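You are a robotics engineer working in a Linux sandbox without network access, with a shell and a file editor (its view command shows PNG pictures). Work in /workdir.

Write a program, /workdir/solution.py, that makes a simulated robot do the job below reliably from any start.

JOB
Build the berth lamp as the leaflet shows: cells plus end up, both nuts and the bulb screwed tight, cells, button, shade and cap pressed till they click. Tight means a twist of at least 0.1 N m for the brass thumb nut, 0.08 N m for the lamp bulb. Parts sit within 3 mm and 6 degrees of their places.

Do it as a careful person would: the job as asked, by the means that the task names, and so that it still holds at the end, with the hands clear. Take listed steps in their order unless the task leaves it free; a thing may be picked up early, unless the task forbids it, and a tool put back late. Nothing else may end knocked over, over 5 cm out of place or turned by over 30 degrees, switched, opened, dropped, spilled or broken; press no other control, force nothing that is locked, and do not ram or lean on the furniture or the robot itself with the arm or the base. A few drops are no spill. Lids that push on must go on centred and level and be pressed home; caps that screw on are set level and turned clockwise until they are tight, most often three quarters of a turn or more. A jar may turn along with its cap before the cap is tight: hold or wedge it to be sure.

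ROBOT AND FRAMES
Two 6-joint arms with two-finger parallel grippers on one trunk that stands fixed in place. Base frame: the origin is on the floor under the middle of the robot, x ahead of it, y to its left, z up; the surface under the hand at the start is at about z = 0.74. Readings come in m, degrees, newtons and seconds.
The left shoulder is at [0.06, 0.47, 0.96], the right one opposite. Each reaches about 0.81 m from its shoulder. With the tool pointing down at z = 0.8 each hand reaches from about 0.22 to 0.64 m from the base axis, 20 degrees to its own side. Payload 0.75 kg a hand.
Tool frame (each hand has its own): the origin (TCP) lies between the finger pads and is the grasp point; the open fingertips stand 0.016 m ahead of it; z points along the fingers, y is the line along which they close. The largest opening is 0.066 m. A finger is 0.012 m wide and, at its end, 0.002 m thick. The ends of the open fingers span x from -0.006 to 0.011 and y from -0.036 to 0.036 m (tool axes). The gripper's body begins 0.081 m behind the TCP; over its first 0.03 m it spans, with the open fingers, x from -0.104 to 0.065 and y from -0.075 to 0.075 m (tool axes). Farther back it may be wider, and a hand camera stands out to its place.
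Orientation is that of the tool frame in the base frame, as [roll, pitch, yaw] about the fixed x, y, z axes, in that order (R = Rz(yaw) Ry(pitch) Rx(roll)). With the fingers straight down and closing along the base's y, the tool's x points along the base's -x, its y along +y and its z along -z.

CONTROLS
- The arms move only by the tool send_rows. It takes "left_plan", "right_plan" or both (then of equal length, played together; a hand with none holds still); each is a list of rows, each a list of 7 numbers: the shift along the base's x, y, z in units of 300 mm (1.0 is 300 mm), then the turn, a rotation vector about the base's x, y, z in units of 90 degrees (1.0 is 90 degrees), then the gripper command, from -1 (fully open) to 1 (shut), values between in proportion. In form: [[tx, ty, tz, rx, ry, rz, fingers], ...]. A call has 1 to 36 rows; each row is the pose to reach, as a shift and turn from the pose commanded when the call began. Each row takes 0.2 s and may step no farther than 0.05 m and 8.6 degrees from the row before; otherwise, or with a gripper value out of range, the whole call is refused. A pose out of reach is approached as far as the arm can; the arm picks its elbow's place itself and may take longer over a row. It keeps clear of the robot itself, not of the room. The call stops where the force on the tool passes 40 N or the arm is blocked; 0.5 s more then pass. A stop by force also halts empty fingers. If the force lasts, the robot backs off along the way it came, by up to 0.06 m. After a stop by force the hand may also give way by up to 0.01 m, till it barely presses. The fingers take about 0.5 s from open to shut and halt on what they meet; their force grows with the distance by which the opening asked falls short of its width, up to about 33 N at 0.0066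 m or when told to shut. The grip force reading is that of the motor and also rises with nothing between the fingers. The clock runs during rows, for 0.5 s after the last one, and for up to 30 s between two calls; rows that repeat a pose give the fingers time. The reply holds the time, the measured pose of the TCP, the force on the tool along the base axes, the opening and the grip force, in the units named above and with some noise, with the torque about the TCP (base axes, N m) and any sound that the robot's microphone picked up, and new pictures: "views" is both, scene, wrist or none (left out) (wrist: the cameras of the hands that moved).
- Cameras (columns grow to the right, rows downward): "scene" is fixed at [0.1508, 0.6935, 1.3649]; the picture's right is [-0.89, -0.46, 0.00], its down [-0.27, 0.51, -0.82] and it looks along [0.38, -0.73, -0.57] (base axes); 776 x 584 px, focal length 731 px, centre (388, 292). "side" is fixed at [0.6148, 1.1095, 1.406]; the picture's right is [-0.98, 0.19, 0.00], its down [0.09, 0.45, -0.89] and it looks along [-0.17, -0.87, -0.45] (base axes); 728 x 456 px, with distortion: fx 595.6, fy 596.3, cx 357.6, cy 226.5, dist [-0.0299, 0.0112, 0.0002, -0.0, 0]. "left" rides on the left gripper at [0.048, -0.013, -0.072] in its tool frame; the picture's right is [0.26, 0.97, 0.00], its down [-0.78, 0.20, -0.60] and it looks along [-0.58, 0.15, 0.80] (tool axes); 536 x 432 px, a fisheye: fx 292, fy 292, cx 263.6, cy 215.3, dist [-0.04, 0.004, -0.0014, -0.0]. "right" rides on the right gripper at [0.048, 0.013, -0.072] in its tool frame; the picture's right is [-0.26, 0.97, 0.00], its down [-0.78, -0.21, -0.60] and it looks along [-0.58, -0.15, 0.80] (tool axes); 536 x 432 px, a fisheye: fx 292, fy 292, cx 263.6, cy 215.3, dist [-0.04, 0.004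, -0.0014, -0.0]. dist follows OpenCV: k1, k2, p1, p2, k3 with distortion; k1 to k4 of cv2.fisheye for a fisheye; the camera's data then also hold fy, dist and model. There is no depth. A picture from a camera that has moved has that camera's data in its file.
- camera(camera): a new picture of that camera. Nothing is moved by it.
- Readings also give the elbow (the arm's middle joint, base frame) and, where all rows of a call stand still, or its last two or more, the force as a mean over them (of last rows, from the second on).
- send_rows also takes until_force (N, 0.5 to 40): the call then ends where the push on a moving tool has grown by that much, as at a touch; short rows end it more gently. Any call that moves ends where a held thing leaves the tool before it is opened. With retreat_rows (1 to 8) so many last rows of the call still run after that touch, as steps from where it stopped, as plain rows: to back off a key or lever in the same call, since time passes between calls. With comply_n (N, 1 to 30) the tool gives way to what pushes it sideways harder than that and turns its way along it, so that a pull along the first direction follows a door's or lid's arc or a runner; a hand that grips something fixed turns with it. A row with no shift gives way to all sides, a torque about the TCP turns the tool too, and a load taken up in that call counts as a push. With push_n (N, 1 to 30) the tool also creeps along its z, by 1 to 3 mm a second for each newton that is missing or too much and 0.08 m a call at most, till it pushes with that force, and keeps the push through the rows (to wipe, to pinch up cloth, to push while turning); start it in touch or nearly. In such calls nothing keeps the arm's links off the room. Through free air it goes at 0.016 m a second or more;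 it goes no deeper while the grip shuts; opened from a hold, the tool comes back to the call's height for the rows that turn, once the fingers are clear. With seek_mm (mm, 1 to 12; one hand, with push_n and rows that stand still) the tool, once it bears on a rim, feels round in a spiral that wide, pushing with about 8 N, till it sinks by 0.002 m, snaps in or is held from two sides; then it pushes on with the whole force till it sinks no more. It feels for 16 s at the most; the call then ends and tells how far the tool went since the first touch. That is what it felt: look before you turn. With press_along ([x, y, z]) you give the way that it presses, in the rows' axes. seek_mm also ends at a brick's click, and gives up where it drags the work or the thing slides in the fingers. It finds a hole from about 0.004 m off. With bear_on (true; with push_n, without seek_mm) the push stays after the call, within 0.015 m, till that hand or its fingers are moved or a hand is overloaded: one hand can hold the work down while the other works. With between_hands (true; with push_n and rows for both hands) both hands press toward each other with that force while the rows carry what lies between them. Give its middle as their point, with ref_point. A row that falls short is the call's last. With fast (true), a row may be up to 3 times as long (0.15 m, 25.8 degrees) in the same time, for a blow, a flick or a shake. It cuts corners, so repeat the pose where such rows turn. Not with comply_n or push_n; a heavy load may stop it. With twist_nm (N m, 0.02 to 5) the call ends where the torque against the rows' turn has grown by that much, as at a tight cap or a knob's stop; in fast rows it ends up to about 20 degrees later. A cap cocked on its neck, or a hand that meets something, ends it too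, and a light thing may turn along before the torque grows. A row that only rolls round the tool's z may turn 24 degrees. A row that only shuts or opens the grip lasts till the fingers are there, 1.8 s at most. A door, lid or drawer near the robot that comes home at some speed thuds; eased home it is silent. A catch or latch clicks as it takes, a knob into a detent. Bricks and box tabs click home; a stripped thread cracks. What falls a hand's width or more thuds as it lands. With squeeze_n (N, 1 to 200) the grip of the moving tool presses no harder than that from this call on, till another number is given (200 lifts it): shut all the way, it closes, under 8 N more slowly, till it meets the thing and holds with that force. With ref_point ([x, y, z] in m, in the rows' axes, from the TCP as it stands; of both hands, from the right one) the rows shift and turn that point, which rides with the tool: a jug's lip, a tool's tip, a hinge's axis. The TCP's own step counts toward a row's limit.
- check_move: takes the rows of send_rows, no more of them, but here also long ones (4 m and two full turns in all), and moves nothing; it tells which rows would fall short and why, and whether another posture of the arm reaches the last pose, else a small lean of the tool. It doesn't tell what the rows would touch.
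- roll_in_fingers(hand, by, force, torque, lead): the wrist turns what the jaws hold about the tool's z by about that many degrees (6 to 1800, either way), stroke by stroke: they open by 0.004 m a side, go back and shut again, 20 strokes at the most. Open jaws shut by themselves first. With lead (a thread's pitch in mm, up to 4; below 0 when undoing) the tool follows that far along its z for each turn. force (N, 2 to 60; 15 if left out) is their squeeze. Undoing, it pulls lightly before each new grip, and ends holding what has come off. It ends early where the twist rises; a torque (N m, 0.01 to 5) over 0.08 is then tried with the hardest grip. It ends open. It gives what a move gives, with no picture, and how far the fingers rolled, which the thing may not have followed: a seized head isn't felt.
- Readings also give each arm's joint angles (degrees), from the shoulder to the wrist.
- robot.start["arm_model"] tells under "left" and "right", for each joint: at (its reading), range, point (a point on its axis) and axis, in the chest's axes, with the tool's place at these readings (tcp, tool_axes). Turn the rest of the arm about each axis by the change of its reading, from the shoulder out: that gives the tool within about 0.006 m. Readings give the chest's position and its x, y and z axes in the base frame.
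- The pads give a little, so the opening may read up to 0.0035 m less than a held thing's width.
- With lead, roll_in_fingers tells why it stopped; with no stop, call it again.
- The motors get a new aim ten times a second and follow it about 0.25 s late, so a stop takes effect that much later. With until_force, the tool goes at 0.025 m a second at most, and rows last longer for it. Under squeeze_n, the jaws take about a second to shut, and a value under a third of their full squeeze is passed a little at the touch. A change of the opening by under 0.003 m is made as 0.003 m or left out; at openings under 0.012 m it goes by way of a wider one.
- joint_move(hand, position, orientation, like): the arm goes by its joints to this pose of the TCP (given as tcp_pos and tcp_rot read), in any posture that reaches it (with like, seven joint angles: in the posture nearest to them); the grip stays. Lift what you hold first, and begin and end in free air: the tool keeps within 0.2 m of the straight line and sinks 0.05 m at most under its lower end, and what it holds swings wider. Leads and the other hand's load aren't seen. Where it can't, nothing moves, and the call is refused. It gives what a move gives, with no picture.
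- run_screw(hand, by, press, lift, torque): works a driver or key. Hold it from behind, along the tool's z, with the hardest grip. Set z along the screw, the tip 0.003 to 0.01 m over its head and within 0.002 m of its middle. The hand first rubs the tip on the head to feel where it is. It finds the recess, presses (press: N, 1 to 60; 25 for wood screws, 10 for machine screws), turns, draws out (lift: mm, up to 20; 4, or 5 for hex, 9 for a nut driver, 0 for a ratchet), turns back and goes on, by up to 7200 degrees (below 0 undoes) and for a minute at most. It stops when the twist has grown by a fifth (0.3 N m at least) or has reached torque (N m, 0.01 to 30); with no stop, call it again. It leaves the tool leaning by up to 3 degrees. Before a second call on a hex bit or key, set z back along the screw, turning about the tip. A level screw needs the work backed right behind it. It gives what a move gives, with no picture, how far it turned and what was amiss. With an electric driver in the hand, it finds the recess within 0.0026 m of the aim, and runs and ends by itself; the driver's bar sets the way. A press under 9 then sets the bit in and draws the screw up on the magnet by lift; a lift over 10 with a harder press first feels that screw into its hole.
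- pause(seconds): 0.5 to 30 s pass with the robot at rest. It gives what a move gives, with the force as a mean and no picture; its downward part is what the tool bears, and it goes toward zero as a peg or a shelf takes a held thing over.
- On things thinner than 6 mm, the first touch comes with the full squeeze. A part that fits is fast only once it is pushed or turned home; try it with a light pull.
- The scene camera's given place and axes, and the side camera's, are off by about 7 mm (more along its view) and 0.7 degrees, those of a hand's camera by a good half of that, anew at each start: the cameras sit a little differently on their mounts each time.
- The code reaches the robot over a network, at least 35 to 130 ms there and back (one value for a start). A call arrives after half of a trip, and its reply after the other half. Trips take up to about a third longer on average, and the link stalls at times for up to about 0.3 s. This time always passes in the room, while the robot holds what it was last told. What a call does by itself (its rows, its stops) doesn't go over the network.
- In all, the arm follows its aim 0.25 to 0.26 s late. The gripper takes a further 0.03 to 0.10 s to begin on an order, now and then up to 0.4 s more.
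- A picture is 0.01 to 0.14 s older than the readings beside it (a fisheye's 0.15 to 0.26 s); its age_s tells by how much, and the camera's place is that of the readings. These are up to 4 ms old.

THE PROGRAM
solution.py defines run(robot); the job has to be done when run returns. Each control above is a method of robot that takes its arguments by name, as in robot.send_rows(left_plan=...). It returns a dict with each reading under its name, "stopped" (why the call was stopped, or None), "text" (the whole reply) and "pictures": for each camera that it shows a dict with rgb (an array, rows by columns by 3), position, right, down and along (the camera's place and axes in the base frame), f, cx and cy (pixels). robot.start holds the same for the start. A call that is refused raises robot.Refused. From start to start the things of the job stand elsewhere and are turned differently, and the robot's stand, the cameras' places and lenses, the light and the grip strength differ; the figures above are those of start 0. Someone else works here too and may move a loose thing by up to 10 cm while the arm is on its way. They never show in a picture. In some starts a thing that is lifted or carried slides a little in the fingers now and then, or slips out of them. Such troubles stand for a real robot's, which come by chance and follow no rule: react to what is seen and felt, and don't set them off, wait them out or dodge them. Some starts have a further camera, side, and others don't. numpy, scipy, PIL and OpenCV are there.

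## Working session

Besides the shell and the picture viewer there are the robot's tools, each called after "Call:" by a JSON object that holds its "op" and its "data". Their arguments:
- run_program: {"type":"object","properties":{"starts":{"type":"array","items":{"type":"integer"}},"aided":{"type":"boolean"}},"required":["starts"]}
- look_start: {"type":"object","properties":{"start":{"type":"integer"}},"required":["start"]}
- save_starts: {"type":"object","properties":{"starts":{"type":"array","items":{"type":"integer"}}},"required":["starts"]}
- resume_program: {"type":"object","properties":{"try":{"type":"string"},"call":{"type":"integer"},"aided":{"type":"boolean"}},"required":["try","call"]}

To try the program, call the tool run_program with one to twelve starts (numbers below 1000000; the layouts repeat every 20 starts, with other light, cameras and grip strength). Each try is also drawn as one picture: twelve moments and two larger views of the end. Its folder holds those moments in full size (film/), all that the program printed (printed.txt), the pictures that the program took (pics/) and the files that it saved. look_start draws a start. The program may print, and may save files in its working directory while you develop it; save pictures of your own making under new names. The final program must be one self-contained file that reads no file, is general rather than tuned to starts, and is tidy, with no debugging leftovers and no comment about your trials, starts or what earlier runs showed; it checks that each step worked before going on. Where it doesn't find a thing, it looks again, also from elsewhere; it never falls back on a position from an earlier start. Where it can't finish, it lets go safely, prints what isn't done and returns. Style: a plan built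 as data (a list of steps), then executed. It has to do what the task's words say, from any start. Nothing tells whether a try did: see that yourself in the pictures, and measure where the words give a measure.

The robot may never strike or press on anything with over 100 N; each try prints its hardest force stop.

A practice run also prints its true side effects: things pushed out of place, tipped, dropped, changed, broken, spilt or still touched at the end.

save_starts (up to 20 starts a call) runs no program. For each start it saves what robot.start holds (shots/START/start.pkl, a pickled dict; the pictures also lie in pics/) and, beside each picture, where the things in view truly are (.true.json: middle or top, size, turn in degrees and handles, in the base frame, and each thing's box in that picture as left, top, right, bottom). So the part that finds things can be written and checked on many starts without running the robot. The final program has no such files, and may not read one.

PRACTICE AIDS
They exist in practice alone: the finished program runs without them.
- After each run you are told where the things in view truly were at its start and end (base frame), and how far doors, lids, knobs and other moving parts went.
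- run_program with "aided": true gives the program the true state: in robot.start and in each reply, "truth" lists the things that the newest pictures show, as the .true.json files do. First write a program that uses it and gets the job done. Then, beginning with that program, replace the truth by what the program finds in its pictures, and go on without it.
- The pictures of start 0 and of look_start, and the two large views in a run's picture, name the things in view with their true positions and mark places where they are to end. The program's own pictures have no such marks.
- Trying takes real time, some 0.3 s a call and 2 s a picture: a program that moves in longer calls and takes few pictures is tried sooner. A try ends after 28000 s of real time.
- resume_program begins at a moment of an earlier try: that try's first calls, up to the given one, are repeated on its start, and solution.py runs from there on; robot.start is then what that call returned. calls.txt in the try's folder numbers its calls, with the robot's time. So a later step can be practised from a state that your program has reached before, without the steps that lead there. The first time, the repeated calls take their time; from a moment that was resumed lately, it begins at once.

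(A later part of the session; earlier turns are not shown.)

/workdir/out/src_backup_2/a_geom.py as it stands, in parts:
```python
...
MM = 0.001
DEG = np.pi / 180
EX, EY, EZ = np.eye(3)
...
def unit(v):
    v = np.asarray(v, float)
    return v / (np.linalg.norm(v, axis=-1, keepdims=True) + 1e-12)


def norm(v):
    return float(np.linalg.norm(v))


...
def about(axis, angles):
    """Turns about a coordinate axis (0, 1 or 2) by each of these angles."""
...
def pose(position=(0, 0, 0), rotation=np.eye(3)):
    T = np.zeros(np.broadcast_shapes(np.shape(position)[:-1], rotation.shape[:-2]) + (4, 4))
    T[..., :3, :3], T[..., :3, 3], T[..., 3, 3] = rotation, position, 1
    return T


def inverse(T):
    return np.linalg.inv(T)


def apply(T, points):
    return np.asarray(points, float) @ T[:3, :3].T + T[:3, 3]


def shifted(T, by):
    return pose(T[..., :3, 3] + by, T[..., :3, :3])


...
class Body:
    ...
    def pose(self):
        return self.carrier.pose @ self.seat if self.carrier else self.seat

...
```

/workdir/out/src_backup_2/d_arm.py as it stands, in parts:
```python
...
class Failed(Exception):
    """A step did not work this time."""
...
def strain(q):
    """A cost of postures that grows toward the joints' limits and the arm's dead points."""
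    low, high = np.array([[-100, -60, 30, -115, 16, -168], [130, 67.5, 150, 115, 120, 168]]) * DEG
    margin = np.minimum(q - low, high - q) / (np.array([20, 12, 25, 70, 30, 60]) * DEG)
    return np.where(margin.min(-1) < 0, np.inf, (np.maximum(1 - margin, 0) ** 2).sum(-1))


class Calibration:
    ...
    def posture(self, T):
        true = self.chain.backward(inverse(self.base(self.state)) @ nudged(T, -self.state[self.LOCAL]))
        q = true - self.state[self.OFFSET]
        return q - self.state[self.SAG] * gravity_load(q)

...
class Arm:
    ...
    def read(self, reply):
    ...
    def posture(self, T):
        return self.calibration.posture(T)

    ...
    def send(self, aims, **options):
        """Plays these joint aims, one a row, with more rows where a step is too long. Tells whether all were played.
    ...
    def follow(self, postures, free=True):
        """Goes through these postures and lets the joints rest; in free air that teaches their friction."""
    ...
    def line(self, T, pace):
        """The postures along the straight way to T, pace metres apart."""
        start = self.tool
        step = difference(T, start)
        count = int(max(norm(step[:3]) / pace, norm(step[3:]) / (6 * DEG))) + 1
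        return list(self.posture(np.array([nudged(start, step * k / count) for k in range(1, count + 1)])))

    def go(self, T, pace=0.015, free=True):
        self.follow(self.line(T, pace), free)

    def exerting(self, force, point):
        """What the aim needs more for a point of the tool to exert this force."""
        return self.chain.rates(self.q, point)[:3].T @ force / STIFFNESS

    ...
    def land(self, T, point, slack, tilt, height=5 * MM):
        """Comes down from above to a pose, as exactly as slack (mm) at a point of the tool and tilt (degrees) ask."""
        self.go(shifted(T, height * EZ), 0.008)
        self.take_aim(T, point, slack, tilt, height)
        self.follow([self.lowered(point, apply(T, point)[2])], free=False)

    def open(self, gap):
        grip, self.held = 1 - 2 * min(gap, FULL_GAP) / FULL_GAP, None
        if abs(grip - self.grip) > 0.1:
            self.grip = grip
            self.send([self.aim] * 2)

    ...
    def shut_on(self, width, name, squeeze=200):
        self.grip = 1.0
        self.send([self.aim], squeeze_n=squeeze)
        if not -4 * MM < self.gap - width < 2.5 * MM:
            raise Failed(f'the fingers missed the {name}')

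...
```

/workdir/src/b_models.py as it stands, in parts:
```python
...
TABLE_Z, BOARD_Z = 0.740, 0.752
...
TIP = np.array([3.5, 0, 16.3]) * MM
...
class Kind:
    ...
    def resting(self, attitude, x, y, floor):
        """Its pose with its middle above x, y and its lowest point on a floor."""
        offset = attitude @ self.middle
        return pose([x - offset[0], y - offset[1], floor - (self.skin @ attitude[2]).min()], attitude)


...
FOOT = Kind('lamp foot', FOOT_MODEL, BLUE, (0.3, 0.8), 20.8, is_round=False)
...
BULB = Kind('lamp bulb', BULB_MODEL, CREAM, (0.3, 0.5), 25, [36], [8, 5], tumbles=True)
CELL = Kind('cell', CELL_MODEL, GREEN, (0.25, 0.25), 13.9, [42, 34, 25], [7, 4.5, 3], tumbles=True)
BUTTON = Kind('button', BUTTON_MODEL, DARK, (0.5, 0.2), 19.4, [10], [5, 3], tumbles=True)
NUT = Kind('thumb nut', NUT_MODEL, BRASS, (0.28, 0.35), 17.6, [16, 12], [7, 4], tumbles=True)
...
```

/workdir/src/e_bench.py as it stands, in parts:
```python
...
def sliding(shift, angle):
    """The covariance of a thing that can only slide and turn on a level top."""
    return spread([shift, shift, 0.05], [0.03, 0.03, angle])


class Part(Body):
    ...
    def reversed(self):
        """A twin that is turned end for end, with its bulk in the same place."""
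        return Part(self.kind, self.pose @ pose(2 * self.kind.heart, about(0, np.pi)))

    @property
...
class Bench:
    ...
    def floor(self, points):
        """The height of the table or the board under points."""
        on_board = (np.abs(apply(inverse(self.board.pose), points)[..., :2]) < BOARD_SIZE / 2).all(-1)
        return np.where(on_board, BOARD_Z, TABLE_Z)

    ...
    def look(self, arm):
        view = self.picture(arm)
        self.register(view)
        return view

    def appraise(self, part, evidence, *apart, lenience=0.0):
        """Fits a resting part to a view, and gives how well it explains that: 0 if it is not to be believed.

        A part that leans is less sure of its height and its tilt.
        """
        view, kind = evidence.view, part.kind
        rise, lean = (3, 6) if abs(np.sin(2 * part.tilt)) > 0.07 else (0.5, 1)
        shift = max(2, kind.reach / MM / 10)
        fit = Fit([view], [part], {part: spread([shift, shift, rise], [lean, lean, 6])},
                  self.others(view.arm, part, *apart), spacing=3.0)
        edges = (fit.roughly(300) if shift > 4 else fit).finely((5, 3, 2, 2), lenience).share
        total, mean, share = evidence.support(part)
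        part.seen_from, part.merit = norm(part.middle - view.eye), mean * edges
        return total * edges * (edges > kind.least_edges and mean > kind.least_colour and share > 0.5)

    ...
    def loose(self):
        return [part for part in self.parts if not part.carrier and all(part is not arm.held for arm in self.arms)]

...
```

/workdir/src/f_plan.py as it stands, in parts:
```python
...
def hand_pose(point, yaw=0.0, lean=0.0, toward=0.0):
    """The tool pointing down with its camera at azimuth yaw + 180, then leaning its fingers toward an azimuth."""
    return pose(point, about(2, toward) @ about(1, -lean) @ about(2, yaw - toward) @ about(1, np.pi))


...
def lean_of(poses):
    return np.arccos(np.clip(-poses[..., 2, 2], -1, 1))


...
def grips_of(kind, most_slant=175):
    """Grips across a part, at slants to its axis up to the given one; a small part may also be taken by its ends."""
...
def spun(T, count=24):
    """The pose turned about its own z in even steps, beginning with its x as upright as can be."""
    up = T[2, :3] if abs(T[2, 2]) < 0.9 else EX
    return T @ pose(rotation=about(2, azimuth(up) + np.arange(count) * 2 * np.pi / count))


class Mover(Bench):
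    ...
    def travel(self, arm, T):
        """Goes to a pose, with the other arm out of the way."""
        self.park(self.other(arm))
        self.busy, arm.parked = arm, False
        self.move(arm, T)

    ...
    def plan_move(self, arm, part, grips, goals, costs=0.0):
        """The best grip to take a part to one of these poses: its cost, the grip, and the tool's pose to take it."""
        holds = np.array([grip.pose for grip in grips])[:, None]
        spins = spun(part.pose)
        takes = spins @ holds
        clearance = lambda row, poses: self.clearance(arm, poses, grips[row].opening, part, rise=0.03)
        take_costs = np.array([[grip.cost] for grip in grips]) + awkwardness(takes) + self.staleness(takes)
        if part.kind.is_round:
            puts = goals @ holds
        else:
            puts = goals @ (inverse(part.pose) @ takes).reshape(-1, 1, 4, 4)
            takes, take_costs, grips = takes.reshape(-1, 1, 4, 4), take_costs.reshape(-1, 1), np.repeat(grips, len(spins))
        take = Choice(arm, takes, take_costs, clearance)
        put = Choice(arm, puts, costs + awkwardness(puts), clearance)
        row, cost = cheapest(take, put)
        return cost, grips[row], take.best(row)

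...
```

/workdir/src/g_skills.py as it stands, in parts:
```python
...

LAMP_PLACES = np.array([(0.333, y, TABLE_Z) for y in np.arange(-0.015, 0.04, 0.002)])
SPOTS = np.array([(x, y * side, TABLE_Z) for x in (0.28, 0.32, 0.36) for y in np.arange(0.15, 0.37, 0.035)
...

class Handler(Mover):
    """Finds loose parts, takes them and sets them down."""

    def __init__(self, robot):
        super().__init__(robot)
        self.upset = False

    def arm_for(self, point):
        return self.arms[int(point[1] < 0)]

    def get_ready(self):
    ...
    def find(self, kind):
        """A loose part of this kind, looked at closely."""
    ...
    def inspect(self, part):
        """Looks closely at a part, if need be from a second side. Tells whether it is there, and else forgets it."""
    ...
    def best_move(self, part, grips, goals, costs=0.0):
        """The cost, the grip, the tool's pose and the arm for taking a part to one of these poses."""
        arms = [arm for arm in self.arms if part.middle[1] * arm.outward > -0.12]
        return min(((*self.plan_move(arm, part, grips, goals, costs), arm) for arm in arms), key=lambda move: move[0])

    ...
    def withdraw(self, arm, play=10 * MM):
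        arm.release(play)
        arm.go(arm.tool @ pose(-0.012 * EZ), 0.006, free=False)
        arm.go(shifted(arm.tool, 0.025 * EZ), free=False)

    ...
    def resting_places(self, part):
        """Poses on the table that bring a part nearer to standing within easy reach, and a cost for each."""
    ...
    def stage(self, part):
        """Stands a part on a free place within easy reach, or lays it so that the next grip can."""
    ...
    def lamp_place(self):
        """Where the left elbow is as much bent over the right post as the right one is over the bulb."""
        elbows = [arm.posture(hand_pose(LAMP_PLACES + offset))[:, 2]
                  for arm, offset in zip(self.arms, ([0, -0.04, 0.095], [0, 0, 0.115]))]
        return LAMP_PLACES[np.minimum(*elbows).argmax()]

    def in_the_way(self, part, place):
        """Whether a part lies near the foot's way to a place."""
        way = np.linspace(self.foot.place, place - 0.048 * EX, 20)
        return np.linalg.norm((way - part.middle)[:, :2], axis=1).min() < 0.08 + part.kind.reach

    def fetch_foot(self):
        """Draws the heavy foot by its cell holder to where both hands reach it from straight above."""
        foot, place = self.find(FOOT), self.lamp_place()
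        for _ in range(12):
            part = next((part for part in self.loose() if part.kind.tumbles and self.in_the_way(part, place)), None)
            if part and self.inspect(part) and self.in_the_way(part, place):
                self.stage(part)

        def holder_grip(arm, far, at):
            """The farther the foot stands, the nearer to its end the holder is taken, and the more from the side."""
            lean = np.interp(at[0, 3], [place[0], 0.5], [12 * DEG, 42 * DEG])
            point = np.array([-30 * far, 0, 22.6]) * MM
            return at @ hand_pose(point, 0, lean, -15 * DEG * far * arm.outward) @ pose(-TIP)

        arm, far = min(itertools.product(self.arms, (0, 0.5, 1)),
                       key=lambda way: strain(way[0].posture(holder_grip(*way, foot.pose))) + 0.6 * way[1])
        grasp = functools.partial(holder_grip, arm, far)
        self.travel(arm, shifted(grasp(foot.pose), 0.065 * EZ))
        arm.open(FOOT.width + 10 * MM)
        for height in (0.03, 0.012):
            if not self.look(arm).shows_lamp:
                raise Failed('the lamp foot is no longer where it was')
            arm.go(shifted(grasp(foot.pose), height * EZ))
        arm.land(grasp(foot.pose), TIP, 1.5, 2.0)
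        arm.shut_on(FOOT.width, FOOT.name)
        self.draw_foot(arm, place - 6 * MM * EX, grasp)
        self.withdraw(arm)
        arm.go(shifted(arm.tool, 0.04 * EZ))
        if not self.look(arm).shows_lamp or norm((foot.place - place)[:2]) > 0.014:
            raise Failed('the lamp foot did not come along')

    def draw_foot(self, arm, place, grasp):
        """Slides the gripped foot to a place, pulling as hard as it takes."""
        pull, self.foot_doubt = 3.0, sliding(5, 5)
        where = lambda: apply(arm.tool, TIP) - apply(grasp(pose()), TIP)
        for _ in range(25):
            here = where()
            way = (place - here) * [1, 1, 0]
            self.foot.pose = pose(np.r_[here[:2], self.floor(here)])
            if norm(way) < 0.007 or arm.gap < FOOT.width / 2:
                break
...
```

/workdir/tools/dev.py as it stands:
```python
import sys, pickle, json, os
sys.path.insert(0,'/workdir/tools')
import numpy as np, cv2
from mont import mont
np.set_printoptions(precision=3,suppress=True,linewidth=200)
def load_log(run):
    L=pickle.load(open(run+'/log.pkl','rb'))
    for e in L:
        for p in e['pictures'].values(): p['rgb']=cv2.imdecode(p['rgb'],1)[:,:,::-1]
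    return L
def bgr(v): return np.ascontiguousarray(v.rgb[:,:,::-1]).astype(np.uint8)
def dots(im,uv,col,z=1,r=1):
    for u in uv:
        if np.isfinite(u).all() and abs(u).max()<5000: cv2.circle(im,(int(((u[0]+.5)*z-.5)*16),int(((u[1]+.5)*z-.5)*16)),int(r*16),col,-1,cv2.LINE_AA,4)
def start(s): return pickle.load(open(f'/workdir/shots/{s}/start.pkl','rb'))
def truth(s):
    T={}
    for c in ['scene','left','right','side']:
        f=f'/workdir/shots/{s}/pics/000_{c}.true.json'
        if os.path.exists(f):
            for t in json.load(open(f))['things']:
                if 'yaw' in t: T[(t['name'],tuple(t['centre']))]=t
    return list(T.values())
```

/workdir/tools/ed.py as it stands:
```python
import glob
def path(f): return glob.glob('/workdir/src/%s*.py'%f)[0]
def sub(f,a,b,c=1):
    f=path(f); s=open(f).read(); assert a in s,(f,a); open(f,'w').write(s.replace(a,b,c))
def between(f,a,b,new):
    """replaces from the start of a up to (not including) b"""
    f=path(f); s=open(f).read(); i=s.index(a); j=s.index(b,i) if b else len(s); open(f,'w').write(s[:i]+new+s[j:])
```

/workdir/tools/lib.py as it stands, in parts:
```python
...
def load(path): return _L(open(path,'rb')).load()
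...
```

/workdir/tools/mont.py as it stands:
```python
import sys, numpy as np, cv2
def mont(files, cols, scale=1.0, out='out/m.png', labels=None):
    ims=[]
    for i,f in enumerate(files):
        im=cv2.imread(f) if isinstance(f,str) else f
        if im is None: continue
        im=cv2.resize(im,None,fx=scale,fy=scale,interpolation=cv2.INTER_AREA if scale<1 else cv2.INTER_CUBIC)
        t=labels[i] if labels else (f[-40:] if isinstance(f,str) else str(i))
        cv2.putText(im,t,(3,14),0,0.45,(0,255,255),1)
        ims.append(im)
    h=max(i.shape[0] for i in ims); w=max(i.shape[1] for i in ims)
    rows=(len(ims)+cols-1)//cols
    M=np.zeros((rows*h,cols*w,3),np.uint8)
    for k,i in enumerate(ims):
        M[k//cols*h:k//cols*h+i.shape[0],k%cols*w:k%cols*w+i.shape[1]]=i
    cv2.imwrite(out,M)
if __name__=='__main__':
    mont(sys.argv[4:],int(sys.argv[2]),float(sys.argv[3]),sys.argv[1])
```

```bash
cd /workdir && export OPENBLAS_NUM_THREADS=1 && sed -n 1,110p runs/027_start55/detail.txt | cut -c1-230; python - <<'E'
exec(open('/workdir/tools/lib.py').read())
for s in range(40):
    for t in truth(s):
        if t['name']=='lamp foot': print(s, np.array(t['centre'])*1000, t['yaw']); break
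E
```

```text
[15 22s]    look left share 0.80 board 403/503 lamp 0/0 corr [ 9.55  7.73  6.9   3.56  1.12 -0.93]
[15 22s] survey [513.49 168.61 752.  ] missing ['shade cap', 'lamp shade', 'lamp bulb', 'cell', 'button']
[18 38s]    look right share 0.76 board 386/490 lamp 235/331 corr [-9.62  9.98 -1.15  2.32  1.04 -2.16] foot [587.01 -11.18 751.84] 1.6
[18 38s] survey [ 513.49 -191.39  752.  ] missing ['lamp bulb', 'cell', 'button']
[21 50s]    look left share 0.69 board 202/291 lamp 237/345 corr [-10.86   0.79  -2.39  -0.3   -1.67   1.27] foot [586.45 -10.89 751.8 ] 1.4
[21 50s] survey [423.49  38.61 752.  ] missing ['lamp bulb', 'button']
[24 62s]    look right share 0.73 board 215/278 lamp 244/355 corr [-0.04 -0.06  0.14 -0.09 -0.31 -0.18] foot [586.41 -10.99 751.8 ] 1.3
[24 62s] survey [423.49 -61.39 752.01] missing ['lamp bulb', 'button']
[27 72s]    look left share 0.68 board 211/327 lamp 98/129 corr [-0.73  1.04 -2.67  0.19 -0.06 -0.11] foot [586.49 -10.91 751.8 ] 1.3
[27 72s] survey [493.49 318.61 752.01] missing ['lamp bulb', 'button']
[30 80s]    look right share 0.81 board 214/259 lamp 104/135 corr [-0.53 -0.34 -0.74 -0.03 -0.03  0.02] foot [586.54 -10.92 751.8 ] 1.3
[30 80s] survey [ 493.49 -341.39  752.01] missing ['button']
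[33 91s]    look left share 0.70 board 169/242 lamp 32/45 corr [-0.26  0.42 -0.22  0.03 -0.04 -0.1 ] foot [586.66 -10.95 751.8 ] 1.3
[33 91s] survey [673.49 238.61 752.01] missing ['button']
[36 104s]    look right share 0.72 board 158/226 lamp 28/33 corr [-0.34 -0.34 -1.47 -0.05  0.14  0.09] foot [586.68 -10.9  751.81] 1.3
[36 104s] survey [ 673.49 -261.39  752.01] missing ['button']
[39 114s]    look left share 0.75 board 371/476 lamp 197/278 corr [-0.39  0.7   0.91  0.07 -0.2   0.09] foot [586.6  -10.71 751.78] 1.1
[39 114s] survey [343.49 208.61 752.01] missing ['button']
[42 121s]    look right share 0.78 board 323/403 lamp 192/256 corr [-0.26  0.05  0.08 -0.03  0.05 -0.02] foot [586.63 -10.82 751.76] 1.2
[42 121s] survey [ 343.49 -231.39  752.01] missing ['button']
[45 130s]    look left share 0.74 board 190/290 lamp 405/518 corr [-2.57 -0.83 -2.05  0.41  0.47  0.05] foot [586.89 -10.61 751.75] 0.5
[45 130s] survey [653.49  28.61 752.01] missing ['button']
[48 145s]    look right share 0.72 board 311/385 lamp 333/507 corr [ 0.57  0.26 -0.27  0.1   0.07 -0.09] foot [587.09 -10.57 751.77] 0.5
[48 145s] survey [653.49 -51.39 752.02] missing ['button']
[51 156s]    look left share 0.86 board 327/378 lamp 28/33 corr [-0.33 -0.03 -0.45  0.11 -0.07 -0.06] foot [587.07 -10.56 751.76] 0.5
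[51 156s] survey [343.49 408.61 752.02] missing ['button']
[54 163s]    look right share 0.75 board 167/219 lamp 158/216 corr [ 0.1  -0.37 -0.06  0.11  0.05 -0.02] foot [587.05 -10.64 751.73] 0.5
[54 163s] survey [ 343.49 -431.39  752.02] missing ['button']
[56 170s]    look right share 0.73 board 245/327 lamp 418/582 corr [-0.22 -0.04 -0.15  0.04  0.19 -0.08] foot [587.34 -10.63 751.74] 0.6
[56 170s] inspect lamp foot True [589.11 -11.15 788.09] tilt 3 moved [0.26 0.01 0.01]
[56 170s] lamp place [333.  23. 740.]
[58 174s]    look right share 0.68 board 305/349 lamp 160/330 corr [-0.01 -0.51  0.99 -0.13 -0.17 -0.11] foot [587.26 -10.8  751.68] 0.6
[58 174s] inspect cell True [428.76  -1.49 746.7 ] tilt 90 moved [-1.82  1.83  0.04]
[58 174s] stage cell
[58 174s] plan cell [428.76  -1.49 746.7 ] tilt 90 right cost 10.7 lean 15
[61 184s]    look right share 0.46 board 57/115 lamp 260/570 corr [ 0.37 -0.21  0.57  0.05 -0.03 -0.03] foot [587.15 -10.73 751.64] 0.6
[61 184s]    confirm True [ 0.69  0.23 -0.04  0.08  0.02 -0.03]
[64 189s]    aim True tries 1 [-0.66 -0.07  0.   -0.07  0.03  0.07]
[65 191s]    landed [-0.64  1.08 -0.09]
[66 192s] shut on cell right tcp [429.8   -0.48 759.82] F [5.6 7.2 0.9] gap 49.0 {}
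[68 195s]    look right share 0.49 board 41/76 lamp 247/510 corr [ 0.03  0.01  0.09  0.02 -0.01  0.01] foot [587.11 -10.77 751.63] 0.6
[68 195s]    load 0.5 share 0.91 [143.] moved [-0.89  0.26 -0.58 -0.05  0.25 -0.02]
[68 195s] set down cell
[70 201s]    look right share 0.53 board 55/104 lamp 0/0 corr [-0.66 -0.41 -0.2  -0.06  0.06 -0.05] foot [587.11 -10.77 751.63] 0.6
[70 201s]    load 0.5 share 0.85 [134.] moved [ 0.06 -0.03  0.13 -0.15  0.    0.16]
[72 204s]    aim True tries 1 [-0.18  0.11  0.   -0.04 -0.    0.04]
[73 205s]    landed [1.52 1.09 2.7 ]
[79 215s]    look right share 0.54 board 43/154 lamp 351/581 corr [ 0.14 -0.63  0.15  0.09 -0.01 -0.03] foot [587.11 -10.51 751.64] 0.5
[81 218s]    look right share 0.50 board 31/84 lamp 337/655 corr [ 0.12 -0.01  0.25  0.05  0.07  0.05] foot [587.   -10.56 751.63] 0.3
[83 221s]    aim True tries 0 [-0.43  0.15  0.   -0.33  0.11  0.17]
[84 222s]    landed [-0.23  0.33  1.28]
[85 223s] shut on lamp foot right tcp [550.82 -13.87 791.54] F [3.3 4.7 0.2] gap 21.1 {}
[92 234s]    look right share 0.82 board 141/194 lamp 538/635 corr [-0.54 -0.21 -0.02 -0.05 -0.09 -0.11] foot [576.91  -0.64 752.  ] 0.5
[92 234s] FAILED the lamp foot did not come along
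[98 242s]    look right share 0.82 board 182/238 lamp 484/575 corr [ 0.07 -0.29  0.63 -0.04 -0.06  0.02] foot [576.13  -0.6  751.97] 0.5
[98 242s] inspect lamp foot True [576.14  -0.61 788.37] tilt 0 moved [-0.78  0.04 -0.03]
[98 242s] lamp place [333.  23. 740.]
[101 247s]    look right share 0.79 board 68/157 lamp 519/582 corr [-0.4  -0.37  0.14 -0.02 -0.14 -0.04] foot [576.39  -0.35 751.98] 0.5
[103 249s]    look right share 0.87 board 71/93 lamp 578/654 corr [ 0.17 -0.09 -0.05  0.   -0.02 -0.07] foot [576.48  -0.34 752.  ] 0.5
[106 254s]    aim True tries 1 [-0.06 -0.44  0.   -0.35  0.25 -0.06]
[107 256s]    landed [ 0.63 -0.21  1.51]
[108 257s] shut on lamp foot right tcp [539.3   -3.63 790.76] F [-0.8  0.3  0. ] gap 21.4 {}
[117 270s]    look right share 0.84 board 272/327 lamp 535/634 corr [-0.29 -0.13 -0.14 -0.06 -0.07  0.  ] foot [531.83  16.34 752.01] 3.9
[117 270s] FAILED the lamp foot did not come along
[123 286s]    look left share 0.77 board 211/329 lamp 485/580 corr [-1.26  0.01  0.58  0.12 -0.1  -0.01] foot [532.1   16.41 752.01] 4.7
[123 286s] inspect lamp foot True [532.11  16.41 788.41] tilt 0 moved [ 0.28  0.07 -0.  ]
[123 286s] lamp place [333.  23. 740.]
[126 292s]    look left share 0.77 board 195/295 lamp 448/539 corr [-0.91 -0.02  0.54 -0.11 -0.42  0.37] foot [531.9   16.33 751.99] 4.5
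[128 294s]    look left share 0.77 board 167/203 lamp 464/621 corr [-0.02 -0.09 -0.06  0.04 -0.12  0.04] foot [531.87  16.36 752.02] 4.0
[130 298s]    aim True tries 0 [-1.    0.19 -0.    0.24  0.18 -0.13]
[131 299s]    landed [-1.2  -0.31  0.94]
[132 300s] shut on lamp foot left tcp [507.53  15.88 790.1 ] F [ 3.9 -6.6 -0.4] gap 21.1 {}
[149 327s]    look left share 0.82 board 72/116 lamp 375/427 corr [-0.19  0.3  -2.4   0.12 -0.25  0.02] foot [337.9   21.54 740.04] -1.2
[149 327s] foot [337.9   21.54 740.04] []
[149 327s] CHECKPOINT foot
[152 333s]    look left share 0.69 board 288/417 lamp 0/0 corr [-0.06  0.05  0.48  0.04 -0.    0.04] foot [337.9   21.54 740.04] -1.2
[152 333s] inspect cell True [513.91 148.9  780.03] tilt 0 moved [-1.62  0.54 -0.1 ]
[152 333s] plan cell [513.91 148.9  780.03] tilt 0 left cost 0.0 lean 0
[155 339s]    look left share 0.59 board 109/214 lamp 58/68 corr [-0.37  0.09 -0.55  0.04 -0.05 -0.04] foot [337.57  20.85 740.06] -1.1
[155 339s]    confirm True [ 0.2  -0.23 -0.01 -0.07  0.33  0.04]
[158 344s]    aim True tries 1 [-0.12  0.14  0.    0.07 -0.08 -0.04]
[159 346s]    landed [0.22 0.36 0.42]
[160 347s] shut on cell left tcp [515.28 150.64 806.68] F [ 0.  -0.1  0.4] gap 12.6 {}
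[162 349s]    look left share 0.59 board 80/154 lamp 46/60 corr [-0.03 -0.07 -0.15  0.01 -0.03  0.  ] foot [337.43  20.78 740.07] -1.1
[162 349s]    load 0.5 share 0.79 [135.] moved [ 0.59 -0.19  0.18  0.28  0.33 -0.  ]
[162 349s]    load 2 share 0.81 [138.] moved [ 0.67 -0.19  0.32  0.32  0.56 -0.01]
[162 349s] CHECKPOINT taken far cell
[165 358s]    look left share 0.90 board 223/264 lamp 423/457 corr [-0.4  -0.11 -0.96 -0.17 -0.36 -0.04] foot [337.46  20.9  740.17] -1.4
[165 358s]    load 0.5 share 0.82 [141.] moved [ 0.06  0.02  0.1  -0.1   0.17  0.01]
[165 358s]    watched [26.19  0.09 39.59] tilt 0.4 []
[167 360s]    look left share 0.90 board 206/246 lamp 443/474 corr [-0.06  0.02  0.08 -0.01 -0.09 -0.01] foot [337.35  20.94 740.19] -1.4
[167 360s]    load 0.5 share 0.74 [127.] moved [ 0.03  0.09 -0.03 -0.13  0.01  0.  ]
[167 360s]    load 2 share 0.77 [133.] moved [ 0.35 -0.05  0.47  0.12  0.76 -0.01]
[167 360s]    watched [25.5  -0.1  30.05] tilt 0.4 []
[172 368s]    aim True tries 5 [-0.26 -0.03  0.    0.71  0.01 -0.11]
[173 368s]    look left share 0.90 board 215/245 lamp 421/464 corr [-0.09 -0.   -0.2  -0.02 -0.04 -0.02] foot [337.3   20.92 740.27] -1.4
[173 368s]    load 0.5 share 0.78 [133.] moved [-0.02  0.04  0.01 -0.06 -0.01  0.  ]
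[173 368s]    load 2 share 0.80 [137.] moved [ 0.01  0.03  0.56  0.03  0.4  -0.01]
[173 368s]    watched [26.78 -1.42 30.74] tilt 0.5 []
[173 368s]    aim True tries 0 [-0.18 -0.1   0.    0.7  -0.11 -0.14]
[175 371s]       comb [-0.36  0.6  -1.78]
[176 373s]       comb [-0.58  0.84 -2.45]
[177 375s]       comb [ 0.19 -0.15 -3.38]
[179 379s]    sunk far cell [ 1.3  -2.02 20.59]
[180 379s]    look left share 0.92 board 192/220 lamp 461/492 corr [-0.07 -0.03 -0.15 -0.02 -0.05 -0.01] foot [337.19  21.   740.34] -1.4
[180 379s]    load 0.5 share 0.48 [80.] moved [-0.09  0.31 -0.16 -0.25  0.06 -0.02]
[180 379s]    load 2 share 0.92 [140.] moved [ 3.24 -0.16  0.31  0.28  4.56 -0.03]
[180 379s]    watched [25.64  0.59 20.04] tilt 4.1 []
[181 381s] push 7 left tcp [364.9   17.27 807.01] F [-2.6  3.5  6.3] gap 12.6 {}
[182 382s] push 11 left tcp [364.85  17.37 804.94] F [ 2.2 -3.3 12.6] gap 12.6 {}
0 [533. -20. 789.] -90.0
1 [533.  30. 789.] -90.0
2 [533.  30. 789.] -90.0
3 [533. -20. 789.] -90.0
4 [533.  30. 789.] -90.0
5 [533.  30. 789.] -90.0
6 [533. -70. 789.] -90.0
7 [533.  30. 789.] -90.0
8 [533. -20. 789.] -90.0
9 [533.  30. 789.] -90.0
10 [533. -70. 789.] -90.0
11 [533.  30. 789.] -90.0
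12 [533.  30. 789.] -90.0
13 [533.  30. 789.] -90.0
14 [533.  30. 789.] -90.0
16 [533.  30. 789.] -90.0
17 [533.  30. 789.] -90.0
18 [533.  30. 789.] -90.0
19 [533.  30. 789.] -90.0
20 [533. -20. 789.] -90.0
21 [533.  30. 789.] -90.0
22 [533.  30. 789.] -90.0
23 [533. -20. 789.] -90.0
24 [533.  30. 789.] -90.0
25 [533.  30. 789.] -90.0
26 [533. -70. 789.] -90.0
27 [533.  30. 789.] -90.0
28 [533. -20. 789.] -90.0
29 [533.  30. 789.] -90.0
30 [533. -70. 789.] -90.0
31 [533.  30. 789.] -90.0
32 [533.  30. 789.] -90.0
33 [533.  30. 789.] -90.0
34 [533.  30. 789.] -90.0
35 [583. -20. 789.] -90.0
36 [533.  30. 789.] -90.0
37 [533.  30. 789.] -90.0
38 [533.  30. 789.] -90.0
39 [533.  30. 789.] -90.0
```

```bash
cd /workdir && export OPENBLAS_NUM_THREADS=1 && cp -r src out/src_bak_027 && python - <<'E'
exec(open('/workdir/tools/lib.py').read())
for run,n in (('027_start55',149),):
    b=load(f'runs/{run}/state_{n}.pkl')
    for x,y in ((537,-11),(548,-70),(548,-20),(548,30),(560,-20),(560,-70),(587,-11),(598,-20),(610,-20)):
        at=pose([x*MM,y*MM,BOARD_Z]); out=[]
        for arm in b.arms:
            h=at@hand_pose(22.6*MM*EZ,0,42*DEG)@pose(-TIP)
            out.append('%s holder %.2f'%(arm.side,strain(arm.posture(h))))
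            for tw in (0,10):
                t=at@hand_pose(np.array([-68,0,8])*MM,0,42*DEG,-tw*DEG*arm.outward)@pose(-TIP)
                out.append('tab%d %.2f'%(tw,strain(arm.posture(t))))
        print(x,y,' '.join(out))
    at=pose([.587,-.011,BOARD_Z])
    for tw in (0,10):
      for lean in (42,48):
        t=at@hand_pose(np.array([-68,0,8])*MM,0,lean*DEG,tw*DEG)@pose(-TIP); print(tw,lean,b.arms[1].posture(t)/DEG)
E
grep -h "shut on lamp foot\|did not come" runs/02[3-7]_*/detail.txt | cut -c1-150 | head -50
```

```text
537 -11 left holder inf tab0 0.16 tab10 0.03 right holder 0.29 tab0 0.02 tab10 0.15
548 -70 left holder inf tab0 inf tab10 inf right holder 0.05 tab0 0.13 tab10 0.43
548 -20 left holder inf tab0 0.53 tab10 0.08 right holder 0.28 tab0 0.02 tab10 0.18
548 30 left holder 0.23 tab0 0.00 tab10 0.15 right holder inf tab0 0.57 tab10 0.10
560 -20 left holder inf tab0 0.85 tab10 0.15 right holder 0.58 tab0 0.02 tab10 0.17
560 -70 left holder inf tab0 inf tab10 inf right holder 0.04 tab0 0.12 tab10 0.42
587 -11 left holder inf tab0 inf tab10 0.30 right holder inf tab0 0.18 tab10 0.11
598 -20 left holder inf tab0 inf tab10 0.91 right holder inf tab0 0.17 tab10 0.13
610 -20 left holder inf tab0 inf tab10 inf right holder inf tab0 0.33 tab10 0.15
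0 42 [ 54.81  60.57  55.86 -50.43  47.43  81.99]
0 48 [ 56.18  60.38  59.68 -61.57  46.07  92.78]
10 42 [ 53.05  56.46  64.46 -52.3   36.73  86.89]
10 48 [ 54.24  56.15  68.71 -67.45  34.96 102.02]
[82 184s] shut on lamp foot right tcp [545.99 -71.31 789.41] F [-0.3  0.1 -0.7] gap 20.8 {}
[36 85s] shut on lamp foot left tcp [548.27  26.82 790.34] F [-5.6  9.2  0.1] gap 20.6 {}
[59 125s] shut on lamp foot left tcp [545.48  33.22 790.26] F [ 4.3 -6.3  0.3] gap 20.6 {}
[57 127s] shut on lamp foot left tcp [543.56  25.21 790.12] F [-3.1  2.4  0.1] gap 20.6 {}
[56 117s] shut on lamp foot left tcp [550.11  33.51 788.66] F [ 6.  -9.2  1.9] gap 20.8 {}
[109 284s] shut on lamp foot left tcp [537.22  41.56 791.29] F [0.  0.8 1.3] gap 20.5 {}
[65 153s] shut on lamp foot left tcp [542.65  24.46 792.53] F [ 3.3 -8.5  2.2] gap 20.6 {}
[43 102s] shut on lamp foot left tcp [540.49  34.67 790.29] F [ 1.8 -4.2  0.6] gap 20.5 {}
[80 168s] shut on lamp foot left tcp [536.32  30.81 788.68] F [-1.2  1.3 -0.5] gap 20.7 {}
[45 117s] shut on lamp foot left tcp [539.64  41.94 790.04] F [ 5.1 -7.5  1.5] gap 20.5 {}
[65 153s] shut on lamp foot left tcp [545.53  29.97 790.78] F [ 3.2 -5.2 -0.9] gap 20.5 {}
[80 221s] shut on lamp foot right tcp [541.29 -12.7  788.43] F [5.1 6.4 0. ] gap 20.7 {}
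[77 200s] shut on lamp foot right tcp [542.58 -70.61 788.86] F [-2.3 -3.7  0.2] gap 20.7 {}
[59 128s] shut on lamp foot left tcp [554.84  20.47 789.11] F [-7.9 10.4 -0.4] gap 20.5 {}
[85 223s] shut on lamp foot right tcp [550.82 -13.87 791.54] F [3.3 4.7 0.2] gap 21.1 {}
[92 234s] FAILED the lamp foot did not come along
[108 257s] shut on lamp foot right tcp [539.3   -3.63 790.76] F [-0.8  0.3  0. ] gap 21.4 {}
[117 270s] FAILED the lamp foot did not come along
[132 300s] shut on lamp foot left tcp [507.53  15.88 790.1 ] F [ 3.9 -6.6 -0.4] gap 21.1 {}
[66 184s] shut on lamp foot left tcp [551.45  25.48 790.97] F [-0.1  0.1  0.2] gap 20.6 {}
```

```bash
cd /workdir && export OPENBLAS_NUM_THREADS=1 && python - <<'E'
exec(open('/workdir/tools/ed.py').read())
# 1: finer headings for round parts
sub('f',"spins = spun(part.pose)\n","spins = spun(part.pose, 72 if part.kind.is_round else 24)\n")
# 4: a reversed twin was seen just as well
sub('e','''        return Part(self.kind, self.pose @ pose(2 * self.kind.heart, about(0, np.pi)))
''','''        twin = Part(self.kind, self.pose @ pose(2 * self.kind.heart, about(0, np.pi)))
        twin.seen_from, twin.merit = self.seen_from, self.merit
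        return twin
''')
# 3: a level foot stays level
sub('e',"rise, lean = (3, 6) if abs(np.sin(2 * part.tilt)) > 0.07 else (0.5, 1)",
 "rise, lean = (3, 6) if abs(np.sin(2 * part.tilt)) > 0.07 else (0.05, 0.03) if kind is FOOT else (0.5, 1)")
# 2: tab first
between('g','    def fetch_foot(self):',None,'''    def fetch_foot(self):
        """Brings the heavy foot to where both hands reach it from above; by its tab while its holder is too far."""
        foot, place = self.find(FOOT), self.lamp_place()
        for _ in range(12):
            part = next((part for part in self.loose() if part.kind.tumbles and self.in_the_way(part, place)), None)
            if part and self.inspect(part) and self.in_the_way(part, place):
                self.stage(part)
        if min(strain(arm.posture(foot_grip(HOLDER, foot.pose))) for arm in self.arms) > 0.7:
            self.draw_foot(TAB, TAB_WIDTH, foot.place - 0.06 * EX)
        self.draw_foot(HOLDER, FOOT.width, place)

    def draw_foot(self, point, width, place):
        """Grips the foot at a point of it, slides it to a place and looks whether it is there."""
        foot, grasp = self.foot, functools.partial(foot_grip, point)
        arm = min(self.arms, key=lambda arm: strain(arm.posture(grasp(foot.pose))))
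        self.travel(arm, shifted(grasp(foot.pose), 0.065 * EZ))
        arm.open(width + 10 * MM)
        for height in (0.03, 0.012):
            if not self.look(arm).shows_lamp:
                raise Failed('the lamp foot is no longer where it was')
            arm.go(shifted(grasp(foot.pose), height * EZ))
        arm.land(grasp(foot.pose), TIP, 1.5, 2.0)
        arm.shut_on(width, FOOT.name)
        self.slide_foot(arm, place - 6 * MM * EX, grasp)
        self.withdraw(arm)
        arm.go(shifted(arm.tool, 0.04 * EZ))
        if not self.look(arm).shows_lamp or norm((foot.place - place)[:2]) > 0.014:
            raise Failed('the lamp foot did not come along')

    def slide_foot(self, arm, place, grasp):
        """Slides the gripped foot to a place, pulling as hard as it takes."""
        pull, self.foot_doubt = 3.0, sliding(5, 5)
        where = lambda: apply(arm.tool, TIP) - apply(grasp(pose()), TIP)
        for _ in range(25):
            here = where()
            way = (place - here) * [1, 1, 0]
            self.foot.pose = pose(np.r_[here[:2], self.floor(here)])
            if norm(way) < 0.007 or arm.gap < FOOT.width / 2:
                break
            step = unit(way) * min(norm(way), 0.02)
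            there = np.r_[(here + step)[:2], self.floor(here + step + 0.03 * EX)]
            more = arm.exerting(pull * unit(way) + 2 * EZ, TIP)
            aims = [aim + more for aim in arm.aims(arm.line(grasp(pose(there)), 0.005))[0]]
            arm.send(aims + aims[-1:])
            gained = (where() - here) @ unit(way)
            pull = np.clip(pull + (norm(step) - gained) / (4 * MM), 0, 18)
        arm.follow([arm.q], free=False)
''')
sub('g','''

class Handler(Mover):''','''

def foot_grip(point, at):
    """The tool's pose to hold the foot at a point of it; the farther the foot stands, the more the hand leans."""
    lean = np.interp(at[0, 3], [LAMP_PLACES[0, 0], 0.5], [12 * DEG, 42 * DEG])
    return at @ hand_pose(point, 0, lean) @ pose(-TIP)


class Handler(Mover):''')
sub('g',"LAMP_PLACES = np","HOLDER, TAB, TAB_WIDTH = np.array([0, 0, 22.6]) * MM, np.array([-68, 0, 8]) * MM, 35 * MM\nLAMP_PLACES = np")
E
sed -i 's/Rm=about(2,t\[.yaw.\]\*DEG)@about(1/Rm=about(2,(t["yaw"]+90)*DEG)@about(1/' tools/reach.py; grep -n "Rm=" tools/reach.py
cat > tools/far.py <<'E'
"""far.py STATE SEED N: planning a first move for lying/standing parts at far places."""
exec(open('/workdir/tools/lib.py').read())
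import time
b=load(sys.argv[1]); rng=np.random.default_rng(int(sys.argv[2]))
keep=[p for p in b.parts if p.carrier or p.kind is FOOT]
for p in b.loose():
    if p.kind is NUT:
        t=time.time(); goals,costs=b.resting_places(p); c,g,take,arm=b.best_move(p,grips_of(p.kind),goals,costs)
        print('real',p.middle/MM,'%.0f cost %.1f lean %.0f %.1fs'%(p.tilt/DEG,c,lean_of(take)/DEG,time.time()-t))
for k in range(int(sys.argv[3])):
    kind=[NUT,CELL,BUTTON,BULB][k%4]; side=rng.choice([1,-1]); r=rng.uniform(.62,.73); a=rng.uniform(-28,0)*DEG*side
    x,y=np.array([.06,.47*side])+r*np.array([np.cos(a),np.sin(a)]); az=rng.uniform(0,360)
    p=Part(kind,kind.resting(about(2,az*DEG)@about(1,np.pi/2),x,y,b.floor(np.array([x,y,0]))))
    b.parts=keep+[p]; t=time.time(); goals,costs=b.resting_places(p); c,g,take,arm=b.best_move(p,grips_of(kind),goals,costs)
    lf=apply(inverse(b.clutter[1].pose),p.middle)[0]/MM
    print('%-10s r %.0f at %.0f %.0f leaflet %.0f rel.az %.0f cost %.1f lean %.0f %.1fs'%(kind.name,r/MM,x/MM,y/MM,lf,(az-a/DEG+90)%180-90,c,lean_of(take)/DEG,time.time()-t),flush=True)
E
(python tools/far.py runs/027_start59/state_581.pkl 1 24 > out/far1.txt 2>&1 &  python tools/far.py runs/027_start59/state_581.pkl 2 24 > out/far2.txt 2>&1; wait); cat out/far1.txt out/far2.txt | sort -k3,3n
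```

```text
20:            Rm=about(2,(t["yaw"]+90)*DEG)@about(1,t['tilt']*DEG); P=pose([x,y,z],Rm)@pose(-k.middle)
lamp bulb  r 627 at 677 -361 leaflet -36 rel.az -63 cost 24.1 lean 53 1.2s
lamp bulb  r 637 at 672 296 leaflet -75 rel.az 77 cost 4.9 lean 36 0.4s
lamp bulb  r 647 at 703 -397 leaflet -8 rel.az 70 cost 429.9 lean 62 1.0s
lamp bulb  r 653 at 712 447 leaflet -43 rel.az -76 cost 1268.5 lean 29 0.9s
lamp bulb  r 668 at 727 435 leaflet -27 rel.az 44 cost 1247.9 lean 56 0.9s
lamp bulb  r 670 at 709 304 leaflet -39 rel.az 58 cost 37.2 lean 22 1.0s
lamp bulb  r 679 at 703 251 leaflet -42 rel.az -57 cost 40.5 lean 25 0.7s
lamp bulb  r 690 at 747 -404 leaflet 36 rel.az -19 cost 2965.7 lean 54 0.6s
lamp bulb  r 700 at 742 314 leaflet -6 rel.az -67 cost 21.0 lean 27 0.6s
lamp bulb  r 708 at 714 -197 leaflet -8 rel.az 7 cost 71.2 lean 40 0.3s
lamp bulb  r 712 at 740 259 leaflet -6 rel.az 8 cost 14.2 lean 40 0.1s
lamp bulb  r 722 at 758 -285 leaflet 41 rel.az 55 cost 39.1 lean 36 0.3s
thumb nut  r 631 at 644 -230 leaflet -76 rel.az -64 cost 10.6 lean 20 0.1s
thumb nut  r 649 at 707 419 leaflet -47 rel.az 8 cost 572.1 lean 45 2.2s
thumb nut  r 653 at 710 -411 leaflet -0 rel.az 28 cost 2526.0 lean 61 1.9s
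thumb nut  r 670 at 671 195 leaflet -71 rel.az -11 cost 5.3 lean 45 1.6s
thumb nut  r 673 at 732 -435 leaflet 23 rel.az -31 cost 3869.5 lean 62 1.6s
thumb nut  r 675 at 727 369 leaflet -24 rel.az -49 cost 12.0 lean 40 0.9s
thumb nut  r 690 at 750 -459 leaflet 42 rel.az 65 cost 3955.9 lean 46 1.2s
thumb nut  r 704 at 735 -269 leaflet 17 rel.az 54 cost 29.9 lean 36 0.9s
thumb nut  r 715 at 773 427 leaflet 19 rel.az -7 cost 1799.2 lean 48 0.8s
thumb nut  r 723 at 778 -382 leaflet 66 rel.az 20 cost 2394.1 lean 55 0.7s
thumb nut  r 725 at 722 176 leaflet -19 rel.az 5 cost 15.0 lean 40 0.2s
thumb nut  r 727 at 766 -300 leaflet 50 rel.az 28 cost 34.7 lean 44 0.4s
real [752.13 308.52 748.72] 90 cost 12.7 lean 35 0.1s
real [752.13 308.52 748.72] 90 cost 12.7 lean 35 0.1s
button     r 622 at 680 419 leaflet -74 rel.az 40 cost 628.9 lean 60 1.4s
button     r 624 at 668 -327 leaflet -47 rel.az -28 cost 4.0 lean 45 0.8s
cell       r 639 at 648 -221 leaflet -72 rel.az 14 cost 4.8 lean 35 1.3s
cell       r 642 at 661 243 leaflet -83 rel.az -69 cost 11.2 lean 20 0.2s
button     r 650 at 701 -362 leaflet -12 rel.az 13 cost 36.2 lean 36 1.0s
cell       r 650 at 635 -167 leaflet -88 rel.az 25 cost 4.2 lean 35 1.5s
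cell       r 654 at 688 -288 leaflet -28 rel.az -78 cost 14.4 lean 16 2.5s
cell       r 663 at 671 214 leaflet -72 rel.az -33 cost 4.0 lean 35 1.8s
button     r 673 at 733 464 leaflet -23 rel.az -13 cost 4282.4 lean 59 0.8s
cell       r 676 at 731 -389 leaflet 20 rel.az 46 cost 378.5 lean 60 3.1s
button     r 677 at 724 336 leaflet -26 rel.az -38 cost 13.3 lean 30 0.4s
cell       r 678 at 688 -217 leaflet -32 rel.az 14 cost 13.8 lean 35 1.9s
button     r 680 at 665 159 leaflet -75 rel.az -62 cost 11.1 lean 35 0.1s
cell       r 685 at 668 156 leaflet -71 rel.az 90 cost 11.9 lean 30 0.3s
cell       r 686 at 740 379 leaflet -12 rel.az 75 cost 35.8 lean 29 2.6s
cell       r 688 at 728 -306 leaflet 12 rel.az -27 cost 14.6 lean 35 1.9s
cell       r 689 at 744 395 leaflet -8 rel.az 47 cost 5.8 lean 40 1.5s
button     r 695 at 751 -398 leaflet 40 rel.az 63 cost 850.2 lean 40 0.6s
cell       r 695 at 753 419 leaflet -1 rel.az 56 cost 74.9 lean 53 2.5s
button     r 696 at 739 -320 leaflet 24 rel.az 3 cost 14.2 lean 31 0.1s
button     r 697 at 733 -287 leaflet 16 rel.az -52 cost 15.4 lean 38 0.3s
button     r 711 at 770 430 leaflet 15 rel.az 61 cost 1176.1 lean 52 0.4s
button     r 712 at 729 225 leaflet -15 rel.az -82 cost 12.2 lean 40 0.1s
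button     r 718 at 774 -391 leaflet 62 rel.az -72 cost 2166.5 lean 51 0.4s
```

```bash
cd /workdir && export OPENBLAS_NUM_THREADS=1 && (python tools/reach.py 0 1 2 3 4 5 6 7 8 9 > out/r1.txt 2>&1 & python tools/reach.py 10 11 12 13 14 15 16 17 18 19 > out/r2.txt 2>&1; wait); cat out/r1.txt out/r2.txt
```

```text
0 2 11 late 2 | cell_ 5 | cell 1 | cell_ 96 (375 57) |  nut_ 3 |  nut_ 9 | bulb_ 5 | tton 1 | hade 2 |  cap 1
1 2 11 late 1 | cell_ 3 | cell 0 | cell_ 11 |  nut_ 3 |  nut_ 11 | bulb_ 5 | tton 0 | hade 2 |  cap 1
2 2 11 late 2 | cell_ 10 | cell_ 4 | cell_ 4 |  nut_ 3 |  nut_ 10 | bulb_ 4 | tton_ 13 | hade 2 |  cap 1
3 2 11 late 2 | cell_ 3 | cell 1 | cell_ 10 |  nut_ 3 |  nut_ 5 | bulb_ 9 | tton 1 | hade 2 |  cap_ 1
4 2 11 late 1 | cell_ 10 | cell_ 10 | cell_ 6 |  nut 1 |  nut_ 10 | bulb_ 2 | tton 1 | hade 2 |  cap 1
5 2 11 late 1 | cell_ 4 | cell 0 | cell_ 10 |  nut 1 |  nut_ 11 | bulb_ 13 | tton_ 13 | hade 2 |  cap 1
6 2 11 late 2 | cell_ 4 | cell_ 10 | cell_ 10 |  nut_ 4 |  nut_ 11 | bulb_ 10 | tton 1 | hade 1 |  cap_ 1
7 2 11 late 1 | cell_ 4 | cell 0 | cell 1 |  nut_ 3 |  nut_ 10 | bulb_ 12 | tton 1 | hade 2 |  cap 1
8 2 11 late 2 | cell_ 5 | cell_ 2 | cell_ 82 (383 8) |  nut_ 13 |  nut_ 9 | bulb_ 4 | tton 1 | hade 2 |  cap 1
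9 2 11 late 1 | cell_ 5 | cell 0 | cell_ 4 |  nut_ 7 |  nut_ 10 | bulb_ 6 | tton 1 | hade 3 |  cap 1
10 2 11 late 2 | cell_ 4 | cell 1 | cell_ 10 |  nut_ 9 |  nut_ 12 | bulb_ 10 | tton 1 | hade 2 |  cap 1
11 2 11 late 2 | cell_ 4 | cell 1 | cell_ 5 |  nut_ 4 |  nut_ 14 | bulb_ 9 | tton_ 6 | hade 2 |  cap 1
12 2 11 late 1 | cell_ 3 | cell 0 | cell_ 5 |  nut_ 4 |  nut_ 6 | bulb_ 9 | tton 1 | hade 2 |  cap 1
13 2 11 late 1 | cell_ 3 | cell_ 3 | cell_ 11 |  nut_ 3 |  nut_ 11 | bulb_ 9 | tton 1 | hade 2 |  cap 1
14 2 11 late 2 | cell_ 4 | cell 1 | cell_ 5 |  nut_ 3 |  nut_ 10 | bulb_ 35 (371 -33) | tton 1 | hade 2 |  cap 1
15 2 11 late 2 | cell_ 2 | cell 1 | cell_ 5 |  nut_ 4 |  nut_ 10 | bulb_ 10 | tton 1 | hade 2 |  cap 1
16 2 11 late 1 | cell_ 5 | cell 0 | cell_ 10 |  nut_ 3 |  nut_ 12 | bulb_ 3 | tton_ 13 | hade 2 |  cap 1
17 2 11 late 1 | cell_ 3 | cell 0 | cell_ 4 |  nut 1 |  nut_ 11 | bulb_ 2 | tton 1 | hade 3 |  cap 2
18 2 11 late 1 | cell_ 5 | cell 0 | cell_ 11 |  nut_ 4 |  nut_ 10 | bulb_ 5 | tton 2 | hade 1 |  cap_ 1
19 2 11 late 2 | cell_ 5 | cell_ 4 | cell_ 3 |  nut_ 4 |  nut_ 13 | bulb_ 3 | tton 1 | hade 2 |  cap 1
```

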